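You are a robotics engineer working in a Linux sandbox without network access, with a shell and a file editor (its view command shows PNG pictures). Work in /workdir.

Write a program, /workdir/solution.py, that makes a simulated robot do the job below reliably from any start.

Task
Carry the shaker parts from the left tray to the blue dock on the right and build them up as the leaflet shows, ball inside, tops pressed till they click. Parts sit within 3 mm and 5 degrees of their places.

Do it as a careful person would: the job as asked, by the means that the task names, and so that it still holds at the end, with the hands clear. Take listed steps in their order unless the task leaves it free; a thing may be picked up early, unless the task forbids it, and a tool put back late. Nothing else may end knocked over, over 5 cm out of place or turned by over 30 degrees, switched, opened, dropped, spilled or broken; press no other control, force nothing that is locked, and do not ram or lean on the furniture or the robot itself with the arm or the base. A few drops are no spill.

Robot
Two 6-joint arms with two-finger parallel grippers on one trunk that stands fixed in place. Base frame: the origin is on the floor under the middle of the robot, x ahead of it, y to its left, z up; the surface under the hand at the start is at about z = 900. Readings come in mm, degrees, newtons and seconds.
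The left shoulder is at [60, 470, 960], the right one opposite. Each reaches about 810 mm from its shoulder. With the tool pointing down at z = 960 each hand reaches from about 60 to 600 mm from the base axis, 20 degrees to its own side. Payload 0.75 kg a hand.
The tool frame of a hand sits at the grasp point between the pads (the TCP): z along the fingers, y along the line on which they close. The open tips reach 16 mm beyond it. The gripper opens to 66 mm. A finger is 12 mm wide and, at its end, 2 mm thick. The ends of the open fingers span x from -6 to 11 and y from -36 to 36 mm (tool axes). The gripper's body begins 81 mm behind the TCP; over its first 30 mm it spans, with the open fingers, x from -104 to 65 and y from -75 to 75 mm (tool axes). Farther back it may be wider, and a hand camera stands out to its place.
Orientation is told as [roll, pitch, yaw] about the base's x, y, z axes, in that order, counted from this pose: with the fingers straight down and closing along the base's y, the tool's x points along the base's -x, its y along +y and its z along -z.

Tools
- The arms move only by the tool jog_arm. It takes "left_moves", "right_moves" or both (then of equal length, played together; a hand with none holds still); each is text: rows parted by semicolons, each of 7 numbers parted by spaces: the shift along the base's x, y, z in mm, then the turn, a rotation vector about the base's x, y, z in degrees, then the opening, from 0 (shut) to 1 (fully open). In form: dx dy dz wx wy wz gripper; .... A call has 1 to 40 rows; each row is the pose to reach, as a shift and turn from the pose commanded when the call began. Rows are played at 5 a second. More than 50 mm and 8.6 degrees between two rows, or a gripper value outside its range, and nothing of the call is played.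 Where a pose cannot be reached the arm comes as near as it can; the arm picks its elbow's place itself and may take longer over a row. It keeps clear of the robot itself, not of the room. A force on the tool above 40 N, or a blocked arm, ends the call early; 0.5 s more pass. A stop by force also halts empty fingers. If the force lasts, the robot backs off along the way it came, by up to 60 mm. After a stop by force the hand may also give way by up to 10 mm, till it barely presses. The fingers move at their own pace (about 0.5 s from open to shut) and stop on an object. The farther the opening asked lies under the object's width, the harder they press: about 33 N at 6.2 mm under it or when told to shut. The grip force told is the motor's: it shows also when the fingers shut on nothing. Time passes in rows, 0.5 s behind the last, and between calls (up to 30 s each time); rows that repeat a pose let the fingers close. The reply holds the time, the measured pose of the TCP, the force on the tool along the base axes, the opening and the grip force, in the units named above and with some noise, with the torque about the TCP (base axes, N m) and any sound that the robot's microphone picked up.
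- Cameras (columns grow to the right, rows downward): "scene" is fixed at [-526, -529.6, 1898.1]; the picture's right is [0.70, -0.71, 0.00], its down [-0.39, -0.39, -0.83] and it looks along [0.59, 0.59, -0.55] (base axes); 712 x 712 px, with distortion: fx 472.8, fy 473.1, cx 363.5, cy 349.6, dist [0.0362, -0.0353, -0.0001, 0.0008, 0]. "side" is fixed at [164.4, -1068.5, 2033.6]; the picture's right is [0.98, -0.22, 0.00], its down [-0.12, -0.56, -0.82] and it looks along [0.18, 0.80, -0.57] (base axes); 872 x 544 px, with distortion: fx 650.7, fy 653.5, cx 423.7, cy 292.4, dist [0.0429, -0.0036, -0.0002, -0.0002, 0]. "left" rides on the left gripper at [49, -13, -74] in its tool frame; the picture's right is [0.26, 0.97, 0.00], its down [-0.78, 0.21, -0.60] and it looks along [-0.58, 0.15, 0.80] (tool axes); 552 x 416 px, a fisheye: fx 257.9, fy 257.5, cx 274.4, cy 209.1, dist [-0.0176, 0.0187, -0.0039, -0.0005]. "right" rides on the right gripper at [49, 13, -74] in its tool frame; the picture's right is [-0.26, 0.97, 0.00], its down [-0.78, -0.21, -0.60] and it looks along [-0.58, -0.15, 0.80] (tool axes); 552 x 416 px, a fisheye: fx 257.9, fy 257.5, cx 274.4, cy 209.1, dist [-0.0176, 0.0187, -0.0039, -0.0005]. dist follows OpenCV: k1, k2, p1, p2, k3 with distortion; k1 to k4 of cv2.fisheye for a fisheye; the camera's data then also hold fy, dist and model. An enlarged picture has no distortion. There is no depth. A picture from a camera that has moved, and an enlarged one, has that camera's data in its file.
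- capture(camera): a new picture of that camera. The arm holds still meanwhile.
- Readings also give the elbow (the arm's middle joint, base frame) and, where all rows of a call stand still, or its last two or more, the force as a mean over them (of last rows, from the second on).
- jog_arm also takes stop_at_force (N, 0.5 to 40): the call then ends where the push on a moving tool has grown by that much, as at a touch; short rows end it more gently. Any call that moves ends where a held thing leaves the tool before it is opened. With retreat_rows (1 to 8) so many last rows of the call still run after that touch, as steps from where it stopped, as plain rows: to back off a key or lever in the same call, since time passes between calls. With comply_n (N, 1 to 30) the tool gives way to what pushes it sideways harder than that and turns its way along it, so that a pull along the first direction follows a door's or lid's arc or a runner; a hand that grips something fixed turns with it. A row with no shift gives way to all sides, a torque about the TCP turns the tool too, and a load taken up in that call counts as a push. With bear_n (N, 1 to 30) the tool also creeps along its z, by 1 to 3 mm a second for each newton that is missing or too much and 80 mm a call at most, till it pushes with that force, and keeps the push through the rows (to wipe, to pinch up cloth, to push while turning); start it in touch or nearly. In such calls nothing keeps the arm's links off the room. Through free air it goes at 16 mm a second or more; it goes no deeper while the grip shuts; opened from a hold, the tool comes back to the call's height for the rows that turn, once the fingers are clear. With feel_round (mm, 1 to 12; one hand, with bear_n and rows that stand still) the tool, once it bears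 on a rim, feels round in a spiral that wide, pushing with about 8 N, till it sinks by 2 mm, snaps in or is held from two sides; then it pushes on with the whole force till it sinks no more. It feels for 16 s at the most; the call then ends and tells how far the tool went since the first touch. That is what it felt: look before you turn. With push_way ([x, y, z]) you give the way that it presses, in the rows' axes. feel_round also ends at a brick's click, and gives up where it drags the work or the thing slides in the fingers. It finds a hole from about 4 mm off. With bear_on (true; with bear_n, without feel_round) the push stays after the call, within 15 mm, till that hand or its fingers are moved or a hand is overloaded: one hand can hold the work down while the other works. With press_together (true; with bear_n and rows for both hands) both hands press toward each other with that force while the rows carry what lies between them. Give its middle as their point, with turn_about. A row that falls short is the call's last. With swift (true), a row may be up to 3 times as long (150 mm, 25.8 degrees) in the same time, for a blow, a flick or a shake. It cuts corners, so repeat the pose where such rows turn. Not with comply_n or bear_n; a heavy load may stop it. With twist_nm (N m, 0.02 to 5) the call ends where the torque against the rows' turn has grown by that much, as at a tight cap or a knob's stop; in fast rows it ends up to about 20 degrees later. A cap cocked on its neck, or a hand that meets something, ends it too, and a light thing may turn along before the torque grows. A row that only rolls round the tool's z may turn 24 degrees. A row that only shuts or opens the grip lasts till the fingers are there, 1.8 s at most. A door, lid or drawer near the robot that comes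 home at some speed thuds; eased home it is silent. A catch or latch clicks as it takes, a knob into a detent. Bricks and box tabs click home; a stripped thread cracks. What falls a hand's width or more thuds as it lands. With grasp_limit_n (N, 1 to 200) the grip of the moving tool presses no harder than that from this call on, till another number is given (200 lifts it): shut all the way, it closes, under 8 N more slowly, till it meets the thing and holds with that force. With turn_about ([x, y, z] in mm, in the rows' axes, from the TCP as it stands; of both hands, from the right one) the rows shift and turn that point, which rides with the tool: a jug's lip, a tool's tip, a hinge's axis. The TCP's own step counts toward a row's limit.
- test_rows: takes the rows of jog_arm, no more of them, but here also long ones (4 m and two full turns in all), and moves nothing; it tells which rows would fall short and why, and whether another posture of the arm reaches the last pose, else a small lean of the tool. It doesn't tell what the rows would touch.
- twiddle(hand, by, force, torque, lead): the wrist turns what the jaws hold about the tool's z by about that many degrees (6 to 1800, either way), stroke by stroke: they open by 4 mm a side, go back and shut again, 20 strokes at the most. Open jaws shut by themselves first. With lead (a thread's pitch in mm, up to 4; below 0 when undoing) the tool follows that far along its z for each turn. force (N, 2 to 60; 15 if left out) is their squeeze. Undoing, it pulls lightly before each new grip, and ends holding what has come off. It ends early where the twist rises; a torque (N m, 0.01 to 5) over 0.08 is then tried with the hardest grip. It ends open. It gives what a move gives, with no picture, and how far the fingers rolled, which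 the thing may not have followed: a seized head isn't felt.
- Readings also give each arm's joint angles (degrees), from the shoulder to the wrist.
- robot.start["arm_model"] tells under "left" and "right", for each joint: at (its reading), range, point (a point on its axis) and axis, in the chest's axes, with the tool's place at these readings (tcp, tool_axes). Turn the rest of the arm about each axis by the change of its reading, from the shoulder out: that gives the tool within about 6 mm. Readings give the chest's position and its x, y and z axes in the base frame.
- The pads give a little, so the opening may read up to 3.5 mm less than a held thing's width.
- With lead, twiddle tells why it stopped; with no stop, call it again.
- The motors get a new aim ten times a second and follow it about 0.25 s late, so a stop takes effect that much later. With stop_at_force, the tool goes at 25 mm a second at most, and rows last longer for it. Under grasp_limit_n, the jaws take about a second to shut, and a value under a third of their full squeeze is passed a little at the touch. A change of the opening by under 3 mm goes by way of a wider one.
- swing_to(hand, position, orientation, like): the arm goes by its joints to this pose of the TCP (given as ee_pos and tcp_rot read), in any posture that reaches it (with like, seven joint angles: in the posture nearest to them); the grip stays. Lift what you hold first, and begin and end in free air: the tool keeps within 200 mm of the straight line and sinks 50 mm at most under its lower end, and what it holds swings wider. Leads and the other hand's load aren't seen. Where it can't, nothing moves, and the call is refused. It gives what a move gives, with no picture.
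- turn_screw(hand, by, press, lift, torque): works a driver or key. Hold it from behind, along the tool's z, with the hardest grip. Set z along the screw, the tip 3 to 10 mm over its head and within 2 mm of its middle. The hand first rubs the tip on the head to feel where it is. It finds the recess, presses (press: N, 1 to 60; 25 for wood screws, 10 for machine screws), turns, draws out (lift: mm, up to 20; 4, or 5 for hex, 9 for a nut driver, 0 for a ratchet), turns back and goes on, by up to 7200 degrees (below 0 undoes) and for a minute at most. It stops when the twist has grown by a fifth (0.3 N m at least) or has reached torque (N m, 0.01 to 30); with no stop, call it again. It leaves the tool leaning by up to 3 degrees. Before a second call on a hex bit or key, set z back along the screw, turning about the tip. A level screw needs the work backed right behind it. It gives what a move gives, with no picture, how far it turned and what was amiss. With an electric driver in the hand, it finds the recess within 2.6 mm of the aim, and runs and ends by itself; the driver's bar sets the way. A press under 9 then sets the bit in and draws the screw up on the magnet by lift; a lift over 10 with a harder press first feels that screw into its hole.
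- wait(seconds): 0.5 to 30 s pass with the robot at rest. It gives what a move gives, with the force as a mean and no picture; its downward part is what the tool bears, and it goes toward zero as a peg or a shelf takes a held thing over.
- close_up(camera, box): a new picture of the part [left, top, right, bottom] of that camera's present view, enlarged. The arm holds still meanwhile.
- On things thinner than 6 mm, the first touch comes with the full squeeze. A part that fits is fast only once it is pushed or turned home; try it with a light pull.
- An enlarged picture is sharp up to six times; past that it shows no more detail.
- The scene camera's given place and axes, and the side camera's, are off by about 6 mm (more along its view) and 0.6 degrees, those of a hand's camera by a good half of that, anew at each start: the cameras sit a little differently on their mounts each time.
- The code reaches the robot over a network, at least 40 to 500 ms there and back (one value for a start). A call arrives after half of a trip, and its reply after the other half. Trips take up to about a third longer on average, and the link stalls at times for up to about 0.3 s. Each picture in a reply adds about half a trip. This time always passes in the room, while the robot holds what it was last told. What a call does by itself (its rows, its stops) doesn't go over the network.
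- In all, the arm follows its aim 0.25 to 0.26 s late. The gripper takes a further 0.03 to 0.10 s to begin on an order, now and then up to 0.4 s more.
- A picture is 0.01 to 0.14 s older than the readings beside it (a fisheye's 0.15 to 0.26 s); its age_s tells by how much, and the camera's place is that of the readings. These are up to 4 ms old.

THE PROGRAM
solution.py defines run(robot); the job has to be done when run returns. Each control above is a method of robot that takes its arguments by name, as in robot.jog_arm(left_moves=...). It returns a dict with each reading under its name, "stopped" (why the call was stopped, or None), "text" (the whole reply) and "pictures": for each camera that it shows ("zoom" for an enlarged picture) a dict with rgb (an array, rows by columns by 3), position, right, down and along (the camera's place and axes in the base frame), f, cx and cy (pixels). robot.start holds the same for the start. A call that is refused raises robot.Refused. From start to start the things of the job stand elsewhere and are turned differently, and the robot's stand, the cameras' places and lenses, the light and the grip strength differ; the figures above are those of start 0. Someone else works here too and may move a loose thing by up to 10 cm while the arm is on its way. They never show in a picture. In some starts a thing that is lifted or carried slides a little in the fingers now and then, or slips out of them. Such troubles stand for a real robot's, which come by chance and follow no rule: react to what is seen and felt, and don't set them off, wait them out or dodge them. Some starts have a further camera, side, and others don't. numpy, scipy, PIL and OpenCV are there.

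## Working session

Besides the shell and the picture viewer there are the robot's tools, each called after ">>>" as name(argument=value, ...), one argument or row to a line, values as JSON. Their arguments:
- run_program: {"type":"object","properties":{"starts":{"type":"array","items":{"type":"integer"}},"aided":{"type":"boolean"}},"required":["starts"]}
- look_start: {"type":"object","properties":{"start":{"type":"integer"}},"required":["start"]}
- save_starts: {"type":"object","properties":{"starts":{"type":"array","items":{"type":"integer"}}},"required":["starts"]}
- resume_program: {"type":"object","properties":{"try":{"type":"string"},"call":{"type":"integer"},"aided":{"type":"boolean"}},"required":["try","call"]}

Start 0 reads:
clock: 0.0
left_ee_pos: [329.7, 337.5, 1116.5]
left_tcp_rot: [0.2, 0.5, -0.1]
left_ft_force: [0.8, -0.1, 0.3]
left_ft_torque: [0.0, -0.01, -0.03]
left_width: 66.1
left_gripper_force: 0.2
left_joint angles: [26.2, -10.0, 0.0, 90.3, 0.1, 100.2, 26.1]
left_elbow: [63.4, 468.6, 1264.1]
right_ee_pos: [300.4, -470.1, 1158.0]
right_tcp_rot: [-0.1, 0.4, -0.1]
right_ft_force: [0.8, -0.6, -0.3]
right_ft_torque: [-0.01, 0.01, -0.01]
right_width: 66.2
right_gripper_force: 0.1
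right_joint angles: [0.0, -19.2, 0.0, 90.8, -0.1, 108.9, 0.1]
right_elbow: [16.3, -469.6, 1264.7]
chest position: [-0.3, 0.1, 960.0]
chest axes: [[1.0, 0.0, 0.0], [0.0, 1.0, 0.0], [0.0, 0.0, 1.0]]
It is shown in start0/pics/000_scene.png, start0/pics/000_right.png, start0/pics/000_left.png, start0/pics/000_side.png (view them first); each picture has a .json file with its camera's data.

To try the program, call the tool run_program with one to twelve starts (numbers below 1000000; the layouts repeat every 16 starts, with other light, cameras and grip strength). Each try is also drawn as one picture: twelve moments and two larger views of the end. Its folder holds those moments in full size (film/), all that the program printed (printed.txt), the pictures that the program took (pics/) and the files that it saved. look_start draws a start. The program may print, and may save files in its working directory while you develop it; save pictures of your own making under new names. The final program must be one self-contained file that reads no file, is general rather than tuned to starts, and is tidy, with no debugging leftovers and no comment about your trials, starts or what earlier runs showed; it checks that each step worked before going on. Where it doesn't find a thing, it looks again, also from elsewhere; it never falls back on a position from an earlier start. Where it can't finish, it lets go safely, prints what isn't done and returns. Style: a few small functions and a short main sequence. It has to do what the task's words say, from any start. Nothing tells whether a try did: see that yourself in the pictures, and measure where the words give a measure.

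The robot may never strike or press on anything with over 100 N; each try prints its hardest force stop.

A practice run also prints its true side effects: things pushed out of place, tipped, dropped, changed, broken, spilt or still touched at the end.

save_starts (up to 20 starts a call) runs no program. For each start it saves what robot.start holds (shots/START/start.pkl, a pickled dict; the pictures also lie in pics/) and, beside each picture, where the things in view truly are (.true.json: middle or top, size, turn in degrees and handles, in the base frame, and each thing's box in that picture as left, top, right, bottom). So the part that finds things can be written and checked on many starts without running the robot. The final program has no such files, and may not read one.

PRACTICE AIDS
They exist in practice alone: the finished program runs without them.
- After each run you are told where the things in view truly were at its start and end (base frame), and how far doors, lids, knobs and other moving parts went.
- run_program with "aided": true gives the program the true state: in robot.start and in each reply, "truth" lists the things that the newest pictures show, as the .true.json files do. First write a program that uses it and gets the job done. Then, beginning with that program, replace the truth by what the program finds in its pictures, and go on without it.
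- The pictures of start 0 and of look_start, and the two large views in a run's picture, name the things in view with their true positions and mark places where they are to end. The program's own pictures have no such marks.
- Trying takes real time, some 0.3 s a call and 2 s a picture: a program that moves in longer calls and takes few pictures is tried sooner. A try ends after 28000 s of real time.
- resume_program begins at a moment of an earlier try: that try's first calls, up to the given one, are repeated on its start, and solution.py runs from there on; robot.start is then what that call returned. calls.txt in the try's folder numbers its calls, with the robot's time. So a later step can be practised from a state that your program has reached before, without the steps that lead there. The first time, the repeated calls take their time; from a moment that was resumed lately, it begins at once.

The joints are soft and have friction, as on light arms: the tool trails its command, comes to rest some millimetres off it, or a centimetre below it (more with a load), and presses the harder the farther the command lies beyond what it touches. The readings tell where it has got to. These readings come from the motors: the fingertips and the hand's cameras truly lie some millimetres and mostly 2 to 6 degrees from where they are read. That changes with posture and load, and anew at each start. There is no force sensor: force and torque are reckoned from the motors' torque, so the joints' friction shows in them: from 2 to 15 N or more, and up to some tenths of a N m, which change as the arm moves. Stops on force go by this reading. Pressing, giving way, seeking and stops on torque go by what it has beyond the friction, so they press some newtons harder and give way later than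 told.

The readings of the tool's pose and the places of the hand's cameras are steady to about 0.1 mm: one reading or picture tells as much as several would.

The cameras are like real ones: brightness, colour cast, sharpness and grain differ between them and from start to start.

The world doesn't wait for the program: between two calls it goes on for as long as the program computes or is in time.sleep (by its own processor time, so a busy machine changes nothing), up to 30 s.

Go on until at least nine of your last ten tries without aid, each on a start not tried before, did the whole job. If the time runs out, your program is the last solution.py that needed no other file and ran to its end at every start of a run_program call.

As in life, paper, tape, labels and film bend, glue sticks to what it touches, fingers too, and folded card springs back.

```bash
cd /workdir; ls -laR . | head -50; cat start0/pics/*.json; nproc; free -g
```

```text
.:
total 16
drwxr-xr-x  4 agent agent 4096 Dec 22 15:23 .
drwxr-xr-x 22 root  root  4096 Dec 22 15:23 ..
drwxr-xr-x  2 agent agent 4096 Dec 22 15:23 pics
drwxr-xr-x  3 agent agent 4096 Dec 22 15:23 start0

./pics:
total 8
drwxr-xr-x 2 agent agent 4096 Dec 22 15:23 .
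drwxr-xr-x 4 agent agent 4096 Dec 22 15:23 ..

./start0:
total 12
drwxr-xr-x 3 agent agent 4096 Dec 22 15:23 .
drwxr-xr-x 4 agent agent 4096 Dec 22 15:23 ..
drwxr-xr-x 2 agent agent 4096 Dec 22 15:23 pics

./start0/pics:
total 1812
drwxr-xr-x 2 agent agent   4096 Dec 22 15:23 .
drwxr-xr-x 3 agent agent   4096 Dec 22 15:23 ..
-rw-r--r-- 1 agent agent    274 Jan  1  1970 000_left.json
-rw-r--r-- 1 agent agent 291857 Jan  1  1970 000_left.png
-rw-r--r-- 1 agent agent    276 Jan  1  1970 000_right.json
-rw-r--r-- 1 agent agent 276908 Jan  1  1970 000_right.png
-rw-r--r-- 1 agent agent    276 Jan  1  1970 000_scene.json
-rw-r--r-- 1 agent agent 662353 Jan  1  1970 000_scene.png
-rw-r--r-- 1 agent agent    278 Jan  1  1970 000_side.json
-rw-r--r-- 1 agent agent 591975 Jan  1  1970 000_side.png
{"position": [282.1, 324.4, 1192.1], "right": [-0.2553, 0.9669, 0.0046], "down": [0.7804, 0.2033, 0.5913], "along": [0.5708, 0.1546, -0.8064], "f": 257.9, "cx": 274.4, "cy": 209.1, "fy": 257.5, "dist": [-0.0176, 0.0187, -0.0039, -0.0005], "model": "fisheye", "age_s": 0.227}{"position": [252.7, -456.9, 1231.9], "right": [0.2574, 0.9663, -0.0036], "down": [0.7795, -0.2055, 0.5917], "along": [0.571, -0.1551, -0.8062], "f": 257.9, "cx": 274.4, "cy": 209.1, "fy": 257.5, "dist": [-0.0176, 0.0187, -0.0039, -0.0005], "model": "fisheye", "age_s": 0.224}{"position": [-526.0, -529.6, 1898.1], "right": [0.703, -0.7112, 0.0], "down": [-0.3937, -0.3892, -0.8328], "along": [0.5923, 0.5854, -0.5536], "f": 472.8, "cx": 363.5, "cy": 349.6, "fy": 473.1, "dist": [0.0362, -0.0353, -0.0001, 0.0008, 0], "model": "radial", "age_s": 0.113}{"position": [164.4, -1068.5, 2033.6], "right": [0.9764, -0.2161, 0.0], "down": [-0.1238, -0.5593, -0.8197], "along": [0.1771, 0.8003, -0.5728], "f": 650.7, "cx": 423.7, "cy":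 292.4, "fy": 653.5, "dist": [0.0429, -0.0036, -0.0002, -0.0002, 0], "model": "radial", "age_s": 0.111}2
               total        used        free      shared  buff/cache   available
Mem:               3           0           3           0           0           3
Swap:              0           0           0
```

View /workdir/start0/pics/000_scene.png

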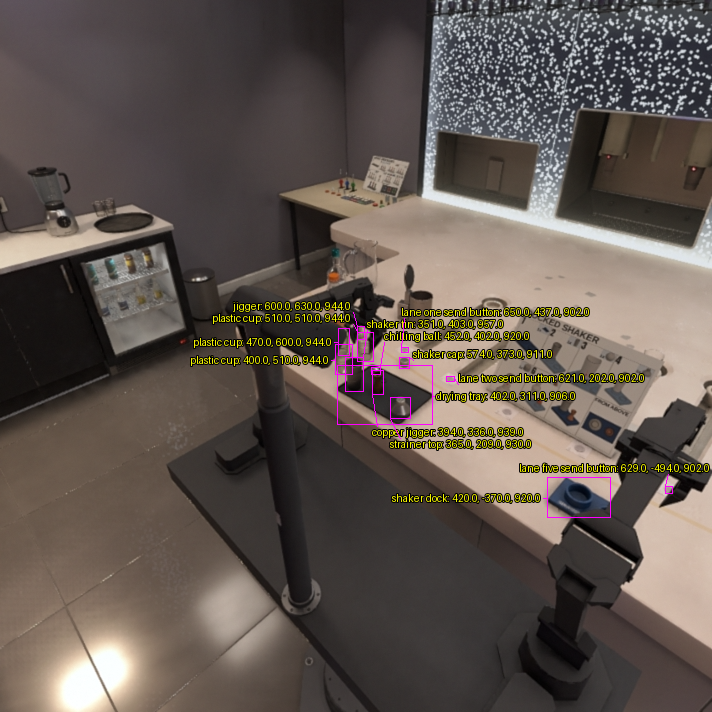

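View /workdir/start0/pics/000_right.png

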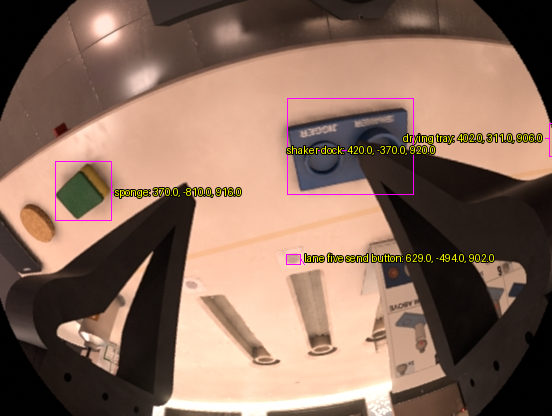

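View /workdir/start0/pics/000_left.png

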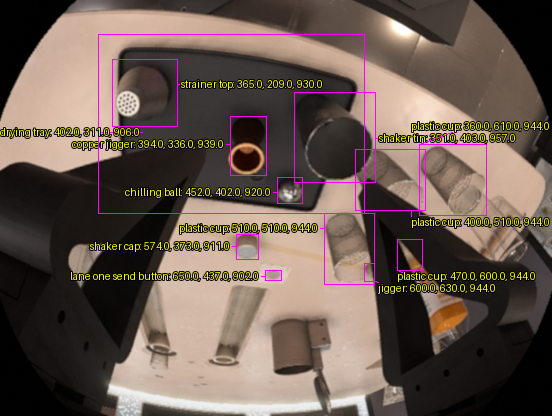

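View /workdir/start0/pics/000_side.png

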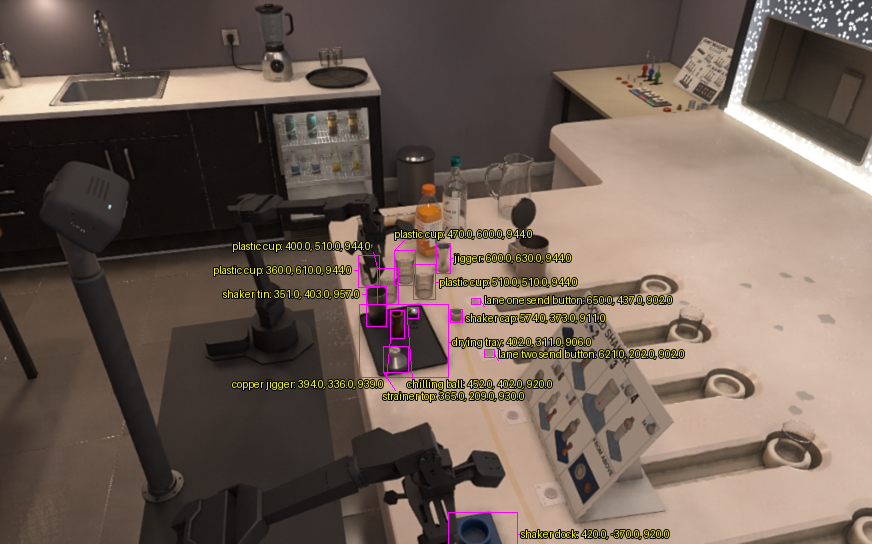

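>>> save_starts(
  starts=[0,1,2,3,4,5,6,7,8,9,10,11,12,13,14,15],
)

```text
shots/0: start.pkl, pics/000_scene.true.json, pics/000_right.true.json, pics/000_left.true.json, pics/000_side.true.json
shots/1: start.pkl, pics/000_scene.true.json, pics/000_right.true.json, pics/000_left.true.json, pics/000_side.true.json
shots/2: start.pkl, pics/000_scene.true.json, pics/000_right.true.json, pics/000_left.true.json, pics/000_side.true.json
shots/3: start.pkl, pics/000_scene.true.json, pics/000_right.true.json, pics/000_left.true.json, pics/000_side.true.json
shots/4: start.pkl, pics/000_scene.true.json, pics/000_right.true.json, pics/000_left.true.json, pics/000_side.true.json
shots/5: start.pkl, pics/000_scene.true.json, pics/000_right.true.json, pics/000_left.true.json, pics/000_side.true.json
shots/6: start.pkl, pics/000_scene.true.json, pics/000_right.true.json, pics/000_left.true.json, pics/000_side.true.json
shots/7: start.pkl, pics/000_scene.true.json, pics/000_right.true.json, pics/000_left.true.json, pics/000_side.true.json
shots/8: start.pkl, pics/000_scene.true.json, pics/000_right.true.json, pics/000_left.true.json, pics/000_side.true.json
shots/9: start.pkl, pics/000_scene.true.json, pics/000_right.true.json, pics/000_left.true.json, pics/000_side.true.json
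shots/10: start.pkl, pics/000_scene.true.json, pics/000_right.true.json, pics/000_left.true.json, pics/000_side.true.json
shots/11: start.pkl, pics/000_scene.true.json, pics/000_right.true.json, pics/000_left.true.json, pics/000_side.true.json
shots/12: start.pkl, pics/000_scene.true.json, pics/000_right.true.json, pics/000_left.true.json, pics/000_side.true.json
shots/13: start.pkl, pics/000_scene.true.json, pics/000_right.true.json, pics/000_left.true.json, pics/000_side.true.json
shots/14: start.pkl, pics/000_scene.true.json, pics/000_right.true.json, pics/000_left.true.json, pics/000_side.true.json
shots/15: start.pkl, pics/000_scene.true.json, pics/000_right.true.json, pics/000_left.true.json, pics/000_side.true.json
```

```bash
cd /workdir; cat > solution.py <<'E'
from PIL import Image
def run(robot):
    print(robot.start.keys())
    print(robot.start['text'])
    print(robot.start['arm_model'])
    print(robot.start.get('truth'))
    r=robot.close_up(camera='scene',box=[495,305,670,470])
    print(r['text'])
    r=robot.close_up(camera='scene',box=[510,310,610,390])
    r=robot.close_up(camera='scene',box=[570,330,670,420])
    r=robot.close_up(camera='scene',box=[500,360,600,450])
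    r=robot.close_up(camera='scene',box=[560,380,660,470])
    r=robot.close_up(camera='scene',box=[325,330,445,430])
    r=robot.close_up(camera='scene',box=[530,450,640,540])
    r=robot.close_up(camera='left',box=[90,30,390,270])
    r=robot.close_up(camera='right',box=[270,80,430,210])
    print(r)
    print([m for m in dir(robot)])
E
```

```text
(no output)
```

>>> run_program(
  starts=[0],
  aided=true,
)

```text
start 0: the program ran to its end; ended at 6 s after 9 calls; force stops 0; side effects: none; picture: runs/002_start0/film.png
truly, at the start (base frame, mm): shaker tin middle [351.0, 403.0, 957.0], turned -86.0 degrees; chilling ball middle [452.0, 402.0, 920.0], turned -67.0 degrees; copper jigger middle [394.0, 336.0, 939.0], turned 103.0 degrees; strainer top middle [365.0, 209.0, 930.0], turned -6.0 degrees; shaker cap middle [574.0, 373.0, 911.0], turned 25.0 degrees; drying tray middle [402.0, 311.0, 906.0], turned -86.0 degrees; plastic cup middle [400.0, 510.0, 944.0], turned -90.0 degrees; shaker dock middle [420.0, -370.0, 920.0], turned -90.0 degrees; plastic cup middle [510.0, 510.0, 944.0], turned 10.0 degrees; plastic cup middle [360.0, 610.0, 944.0], turned 60.0 degrees; plastic cup middle [470.0, 600.0, 944.0], turned -40.0 degrees; lane two send button middle [621.0, 202.0, 902.0], slid to -0.0 (shut 0.0, open 2.0); lane one send button middle [650.0, 437.0, 902.0], slid to -0.0 (shut 0.0, open 2.0); lane five send button middle [629.0, -494.0, 902.0], slid to -0.0 (shut 0.0, open 2.0); sponge middle [370.0, -810.0, 916.0]; jigger middle [600.0, 630.0, 944.0], turned -90.0 degrees
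truly, at the end (base frame, mm): shaker tin middle [351.0, 403.0, 957.0], turned -86.0 degrees; chilling ball middle [452.0, 402.0, 920.0], turned -67.0 degrees; copper jigger middle [394.0, 336.0, 939.0], turned 103.0 degrees; strainer top middle [365.0, 209.0, 930.0], turned -6.0 degrees; shaker cap middle [574.0, 373.0, 911.0], turned 25.0 degrees; drying tray middle [402.0, 311.0, 906.0], turned -86.0 degrees; plastic cup middle [400.0, 510.0, 944.0], turned -90.0 degrees; shaker dock middle [420.0, -370.0, 920.0], turned -90.0 degrees; plastic cup middle [510.0, 510.0, 944.0], turned 10.0 degrees; plastic cup middle [360.0, 610.0, 944.0], turned 60.0 degrees; plastic cup middle [470.0, 600.0, 944.0], turned -40.0 degrees; lane two send button middle [621.0, 202.0, 902.0], slid to -0.0 (shut 0.0, open 2.0); lane one send button middle [650.0, 437.0, 902.0], slid to -0.0 (shut 0.0, open 2.0); lane five send button middle [629.0, -494.0, 902.0], slid to -0.0 (shut 0.0, open 2.0); sponge middle [370.0, -810.0, 916.0]; jigger middle [600.0, 630.0, 944.0], turned -90.0 degrees
truly, parts that move: lane two send button slides from 0 (shut) to 2 (open) mm: -0 at the start, -0 to -0 on the way, -0 at the end; lane one send button slides from 0 (shut) to 2 (open) mm: -0 at the start, -0 to -0 on the way, -0 at the end; lane five send button slides from 0 (shut) to 2 (open) mm: -0 at the start, -0 to -0 on the way, -0 at the end
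0.0, -1.0], 'now': -0.0, 'shut_open': [0.0, 2.0]}, {'name': 'lane one send button', 'centre': [650.0, 437.0, 902.0], 'handles': [[650.0, 437.0, 903.0]], 'moves': 'slides', 'axis': [0.0, 0.0, -1.0], 'now': -0.0, 'shut_open': [0.0, 2.0]}, {'name': 'lane five send button', 'centre': [629.0, -494.0, 902.0], 'handles': [[629.0, -494.0, 903.0]], 'moves': 'slides', 'axis': [0.0, 0.0, -1.0], 'now': -0.0, 'shut_open': [0.0, 2.0]}, {'name': 'sponge', 'centre': [370.0, -810.0, 916.0], 'corners': [[409.0, -848.0, 903.0], [390.0, -760.0, 903.0], [331.0, -772.0, 903.0], [350.0, -860.0, 929.0]], 'top_z': 932.0}, {'name': 'jigger', 'centre': [600.0, 630.0, 944.0], 'size': [44.0, 42.0, 88.0], 'yaw': -90.0, 'tilt': 0, 'foot_top_z': [900.0, 988.0]}], 'pictures': {'zoom': {'position': array([ 252.8, -456.9, 1232. ]), 'right': array([ 0.2574,  0.9663, -0.0035]), 'down': array([ 0.7792, -0.2054,  0.5922]), 'along': array([ 0.5715, -0.1551, -0.8059]), 'f': 696.9, 'cx': 12.8, 'cy': 498.4, 'age_s': 0.239, 'rgb': array([[[ 90,  64,  56],
        [ 91,  65,  57],
        [ 88,  61,  54],
        ...,
        [195, 149, 124],
        [195, 149, 124],
        [196, 150, 126]],

       [[ 89,  64,  56],
        [ 91,  65,  57],
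        [ 89,  63,  56],
        ...,
        [196, 150, 126],
        [196, 150, 126],
        [197, 151, 127]],

       [[ 90,  64,  55],
        [ 90,  64,  56],
        [ 90,  64,  56],
        ...,
        [196, 151, 126],
        [196, 150, 126],
        [196, 150, 125]],

       ...,

       [[210, 167, 141],
        [210, 166, 140],
        [211, 167, 141],
        ...,
        [ 32,  23,  19],
        [ 29,  21,  17],
        [ 29,  22,  17]],

       [[210, 166, 140],
        [210, 166, 140],
        [210, 165, 140],
        ...,
        [ 32,  23,  18],
        [ 30,  22,  17],
        [ 30,  22,  17]],

       [[210, 166, 141],
        [210, 166, 140],
        [210, 166, 140],
        ...,
        [ 32,  23,  18],
        [ 32,  23,  18],
        [ 31,  22,  17]]], shape=(552, 552, 3), dtype=uint8)}}}
['Refused', '__class__', '__delattr__', '__dict__', '__dir__', '__doc__', '__eq__', '__firstlineno__', '__format__', '__ge__', '__getattr__', '__getattribute__', '__getstate__', '__gt__', '__hash__', '__init__', '__init_subclass__', '__le__', '__lt__', '__module__', '__ne__', '__new__', '__reduce__', '__reduce_ex__', '__repr__', '__setattr__', '__sizeof__', '__static_attributes__', '__str__', '__subclasshook__', '__weakref__', '_answer', '_n', 'start']
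```

```bash
cd /workdir; ls -R runs/002_start0 shots/0; head -c 9000 runs/002_start0/printed.txt; cat runs/002_start0/calls.txt
```

```text
runs/002_start0:
calls.txt
film
film.png
pics
printed.txt
solution.py

runs/002_start0/film:
00_0s.png
01_0s.png
02_0s.png
03_5s.png
04_5s.png
05_5s.png
06_5s.png
07_5s.png
08_5s.png
09_6s.png
10_6s.png
11_6s.png

runs/002_start0/pics:
000_left.json
000_left.png
000_right.json
000_right.png
000_scene.json
000_scene.png
000_side.json
000_side.png
001_zoom.json
001_zoom.png
002_zoom.json
002_zoom.png
003_zoom.json
003_zoom.png
004_zoom.json
004_zoom.png
005_zoom.json
005_zoom.png
006_zoom.json
006_zoom.png
007_zoom.json
007_zoom.png
008_zoom.json
008_zoom.png
009_zoom.json
009_zoom.png

shots/0:
pics
start.pkl

shots/0/pics:
000_left.json
000_left.png
000_left.true.json
000_right.json
000_right.png
000_right.true.json
000_scene.json
000_scene.png
000_scene.true.json
000_side.json
000_side.png
000_side.true.json
dict_keys(['stopped', 'text', 'clock', 'left_ee_pos', 'left_tcp_rot', 'left_ft_force', 'left_ft_torque', 'left_width', 'left_gripper_force', 'left_joint angles', 'left_elbow', 'right_ee_pos', 'right_tcp_rot', 'right_ft_force', 'right_ft_torque', 'right_width', 'right_gripper_force', 'right_joint angles', 'right_elbow', 'chest position', 'chest axes', 'truth', 'pictures', 'arm_model'])
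clock: 0.0
left_ee_pos: [329.7, 337.5, 1116.5]
left_tcp_rot: [0.2, 0.5, -0.1]
left_ft_force: [0.8, -0.1, 0.3]
left_ft_torque: [0.0, -0.01, -0.03]
left_width: 66.1
left_gripper_force: 0.2
left_joint angles: [26.2, -10.0, 0.0, 90.3, 0.1, 100.2, 26.1]
left_elbow: [63.4, 468.6, 1264.1]
right_ee_pos: [300.4, -470.1, 1158.0]
right_tcp_rot: [-0.1, 0.4, -0.1]
right_ft_force: [0.8, -0.6, -0.3]
right_ft_torque: [-0.01, 0.01, -0.01]
right_width: 66.2
right_gripper_force: 0.1
right_joint angles: [0.0, -19.2, 0.0, 90.8, -0.1, 108.9, 0.1]
right_elbow: [16.3, -469.6, 1264.7]
chest position: [-0.3, 0.1, 960.0]
chest axes: [[1.0, 0.0, 0.0], [0.0, 1.0, 0.0], [0.0, 0.0, 1.0]]
{'left': {'at': [26.16, -9.96, 0.0, 90.28, 0.07, 100.23, 26.05], 'range': [[-175.0, 175.0], [-104.0, 70.0], [0.0, 0.0], [2.0, 178.0], [-175.0, 175.0], [-105.0, 126.0], [-175.0, 175.0]], 'point': [[60.0, 470.0, -48.0], [60.0, 470.0, 0.0], [60.0, 470.0, 0.0], [66.1, 467.0, 305.8], [243.0, 380.1, 339.4], [331.5, 336.7, 356.2], [330.6, 337.0, 251.5]], 'axis': [[0.0, 0.0, -1.0], [0.4408, 0.8976, 0.0], [0.0, 0.0, 0.0], [0.4408, 0.8976, 0.0], [-0.8848, 0.4345, -0.1682], [0.441, 0.8975, -0.0011], [0.0092, -0.0032, 1.0]], 'slides': [False, False, False, False, False, False, False], 'tcp': [329.8, 337.3, 156.5], 'tool_axes': [[-1.0, 0.0012, 0.0084], [0.0012, 1.0, 0.0032], [-0.0084, 0.0032, -1.0]]}, 'right': {'at': [0.05, -19.23, 0.0, 90.77, -0.07, 108.93, 0.09], 'range': [[-175.0, 175.0], [-104.0, 70.0], [0.0, 0.0], [2.0, 178.0], [-175.0, 175.0], [-105.0, 126.0], [-175.0, 175.0]], 'point': [[60.0, -470.0, -48.1], [60.0, -470.0, 0.0], [60.0, -470.0, 0.0], [17.4, -470.0, 302.9], [207.1, -469.9, 366.2], [302.0, -469.8, 397.9], [301.1, -469.9, 293.1]], 'axis': [[0.0, 0.0, 1.0], [-0.0008, 1.0, 0.0], [0.0, 0.0, 0.0], [-0.0008, 1.0, 0.0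], [0.9486, 0.0007, 0.3166], [-0.0004, 1.0, -0.0012], [-0.0083, -0.0012, -1.0]], 'slides': [False, False, False, False, False, False, False], 'tcp': [300.4, -470.0, 198.1], 'tool_axes': [[-1.0, 0.0019, 0.0075], [0.0019, 1.0, -0.0012], [-0.0075, -0.0012, -1.0]]}}
[{'name': 'shaker tin', 'centre': [351.0, 403.0, 957.0], 'size': [57.0, 57.0, 105.0], 'yaw': -86.0, 'tilt': 0, 'foot_top_z': [904.0, 1009.0]}, {'name': 'chilling ball', 'centre': [452.0, 402.0, 920.0], 'size': [32.0, 32.0, 32.0], 'yaw': -67.0, 'tilt': 0, 'foot_top_z': [904.0, 936.0]}, {'name': 'copper jigger', 'centre': [394.0, 336.0, 939.0], 'size': [40.0, 40.0, 71.0], 'yaw': 103.0, 'tilt': 0, 'foot_top_z': [904.0, 975.0]}, {'name': 'strainer top', 'centre': [365.0, 209.0, 930.0], 'size': [63.0, 63.0, 52.0], 'yaw': -6.0, 'tilt': 0, 'foot_top_z': [904.0, 956.0]}, {'name': 'shaker cap', 'centre': [574.0, 373.0, 911.0], 'size': [34.0, 34.0, 23.0], 'yaw': 25.0, 'tilt': 0, 'foot_top_z': [900.0, 923.0]}, {'name': 'drying tray', 'centre': [402.0, 311.0, 906.0], 'size': [270.0, 190.0, 12.0], 'yaw': -86.0, 'tilt': 0, 'foot_top_z': [900.0, 912.0]}, {'name': 'plastic cup', 'centre': [400.0, 510.0, 944.0], 'size': [66.0, 66.0, 88.0], 'yaw': -90.0, 'tilt': 0, 'foot_top_z': [900.0, 988.0]}, {'name': 'shaker dock', 'centre': [420.0, -370.0, 920.0], 'size': [170.0, 100.0, 40.0], 'yaw': -90.0, 'tilt': 0, 'foot_top_z': [900.0, 940.0]}, {'name': 'plastic cup', 'centre': [510.0, 510.0, 944.0], 'size': [66.0, 66.0, 88.0], 'yaw': 10.0, 'tilt': 0, 'foot_top_z': [900.0, 988.0]}, {'name': 'plastic cup', 'centre': [360.0, 610.0, 944.0], 'size': [66.0, 66.0, 88.0], 'yaw': 60.0, 'tilt': 0, 'foot_top_z': [900.0, 988.0]}, {'name': 'plastic cup', 'centre': [470.0, 600.0, 944.0], 'size': [66.0, 66.0, 88.0], 'yaw': -40.0, 'tilt': 0, 'foot_top_z':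 [900.0, 988.0]}, {'name': 'lane two send button', 'centre': [621.0, 202.0, 902.0], 'handles': [[621.0, 202.0, 903.0]], 'moves': 'slides', 'axis': [0.0, 0.0, -1.0], 'now': -0.0, 'shut_open': [0.0, 2.0]}, {'name': 'lane one send button', 'centre': [650.0, 437.0, 902.0], 'handles': [[650.0, 437.0, 903.0]], 'moves': 'slides', 'axis': [0.0, 0.0, -1.0], 'now': -0.0, 'shut_open': [0.0, 2.0]}, {'name': 'lane five send button', 'centre': [629.0, -494.0, 902.0], 'handles': [[629.0, -494.0, 903.0]], 'moves': 'slides', 'axis': [0.0, 0.0, -1.0], 'now': -0.0, 'shut_open': [0.0, 2.0]}, {'name': 'sponge', 'centre': [370.0, -810.0, 916.0], 'corners': [[409.0, -848.0, 903.0], [390.0, -760.0, 903.0], [331.0, -772.0, 903.0], [350.0, -860.0, 929.0]], 'top_z': 932.0}, {'name': 'jigger', 'centre': [600.0, 630.0, 944.0], 'size': [44.0, 42.0, 88.0], 'yaw': -90.0, 'tilt': 0, 'foot_top_z': [900.0, 988.0]}]
4.13 times; it has an f, cx and cy of its own
{'stopped': None, 'text': '2.70 times; it has an f, cx and cy of its own', '2.70 times; it has an f, cx and cy of its own': '', 'truth': [{'name': 'shaker tin', 'centre': [351.0, 403.0, 957.0], 'size': [57.0, 57.0, 105.0], 'yaw': -86.0, 'tilt': 0, 'foot_top_z': [904.0, 1009.0]}, {'name': 'chilling ball', 'centre': [452.0, 402.0, 920.0], 'size': [32.0, 32.0, 32.0], 'yaw': -67.0, 'tilt': 0, 'foot_top_z': [904.0, 936.0]}, {'name': 'copper jigger', 'centre': [394.0, 336.0, 939.0], 'size': [40.0, 40.0, 71.0], 'yaw': 103.0, 'tilt': 0, 'foot_top_z': [904.0, 975.0]}, {'name': 'strainer top', 'centre': [365.0, 209.0, 930.0], 'size': [63.0, 63.0, 52.0], 'yaw': -6.0, 'tilt': 0, 'foot_top_z': [904.0, 956.0]}, {'name': 'shaker cap', 'centre': [574.0, 373.0, 911.0], 'size': [34.0, 34.0, 23.0], 'yaw': 25.0, 'tilt': 0, 'foot_top_z': [900.0, 923.0]}, {'name': 'drying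 tray', 'centre': [402.0, 311.0, 906.0], 'size': [270.0, 190.0, 12.0], 'yaw': -86.0, 'tilt': 0, 'foot_top_z': [900.0, 912.0]}, {'name': 'plastic cup', 'centre': [400.0, 510.0, 944.0], 'size': [66.0, 66.0, 88.0], 'yaw': -90.0, 'tilt': 0, 'foot_top_z': [900.0, 988.0]}, {'name': 'shaker dock', 'centre': [420.0, -370.0, 920.0], 'size': [170.0, 100.0, 40.0], 'yaw': -90.0, 'tilt': 0, 'foot_top_z': [900.0, 940.0]}, {'name': 'plastic cup', 'centre': [510.0, 510.0, 944.0], 'size': [66.0, 66.0, 88.0], 'yaw': 10.0, 'tilt': 0, 'foot_top_z': [900.0, 988.0]}, {'name': 'plastic cup', 'centre': [360.0, 610.0, 944.0], 'size': [66.0, 66.0, 88.0], 'yaw': 60.0, 'tilt': 0, 'foot_top_z': [900.0, 988.0]}, {'name': 'plastic cup', 'centre': [470.0, 600.0, 944.0], 'size': [66.0, 66.0, 88.0], 'yaw': -40.0, 'tilt': 0, 'foot_top_z': [900.0, 988.0]}, {'name': 'lane two send button', 'centre': [621.0, 202.0, 902.0], 'handles': [[621.0, 202.0, 903.0]], 'moves': 'slides', 'axis': [0.0, 0.0, -1.0], 'now': -0.0, 'shut_open': [0.0, 2.0]}, {'name': 'lane one send button', 'centre': [650.0, 437.0, 902.0], 'handles': [[650.0, 437.0, 903.0]], 'moves': 'slides', 'axis': [0.0, 0.0, -1.0], 'now': -0.0, 'shut_open': [0.0, 2.0]}, {'name': 'lane five send button', 'centre': [629.0, -494.0, 902.0], 'handles': [[629.0, -494.0, 903.0]], 'moves': 'slides', 'axis': [0.0, 0.0, -1.0], 'now': -0.0, 'shut_open': [0.0, 2.0]}, {'name': 'sponge', 'centre': [370.0, -810.0, 916.0], 'corners': [[409.0, -848.0, 903.0], [390.0, -760.0, 903.0], [331.0, -772.0, 903.0], [350.0, -860.0, 929.0]], 'top_z': 932.0}, {'name': 'jigger', 'centre': [600.0, 630.0, 944.0], 'size': [44.0, 42.0, 88.0], 'yaw': -90.0, 'tilt': 0, 'foot_top_z': [900.0, 988.0]}], 'pictures': {'zoom': {'position': array([ 252.8, -456.9, 1232. ]), 'right': array([ 0.2574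,  0.9663, -0.0035]), 'down': array([ 0.7792, -0.2054,  0.5922]), 'along': array([ 0.5715, -0.1551, -0.8059]), 'f': 696.9, 'cx': 12.8, 'cy': 498.4, 'age_s': 0.239, 'rgb': array([[[ 90,  64,  56],
        [ 91,  65,  57],
        [ 88,  61,  54],
        ...,
        [195, 149, 124],
        [195, 149, 124],
        [196, 150, 126]],

       [[ 89,  64,  56],
        [ 91,  65,  57],
        [ 89,  63,  56],
        ...,
        [196, 150, 126],
        [196, 150, 126],
        [197, 151, 127]],

       [[ 90,  64,  55],
        [ 90,  64,  56],
        [ 90,  64,  56],
        ...,
        [196, 151, 126],
        [196, 150, 126],
        [196, 150, 125]],

       ...,

       [[210, 167, 141],
        [210, 166, 140],
        [211, 167, 141],
        ...,
        [ 32,  23,  19],
        [ 29,  21,  17],
        [ 29,  22,  17]],

       [[210, 166, 140],
        [210, 166, 140],
        [210, 165, 140],
        ...,
        [ 32,  23,  18],
        [ 30,  22,  17],
        [ 30,  22,  17]],

       [[210, 166, 141],
        [210, 166, 140],
        [210, 166, 140],
        ...,
        [ 32,  23,  18],
        [ 32,  23,  18],
        [ 31,  22,  17]]], shape=(552, 552, 3), dtype=uint8)}}}
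['Refused', '__class__', '__delattr__', '__dict__', '__dir__', '__doc__', '__eq__', '__firstlineno__', '__format__', '__ge__', '__getattr__', '__getattribute__', '__getstate__', '__gt__', '__ha1 0.3 s close_up
2 0.9 s close_up
3 1.5 s close_up
4 2.2 s close_up
5 2.8 s close_up
6 3.5 s close_up
7 4.1 s close_up
8 4.7 s close_up
9 5.4 s close_up
```

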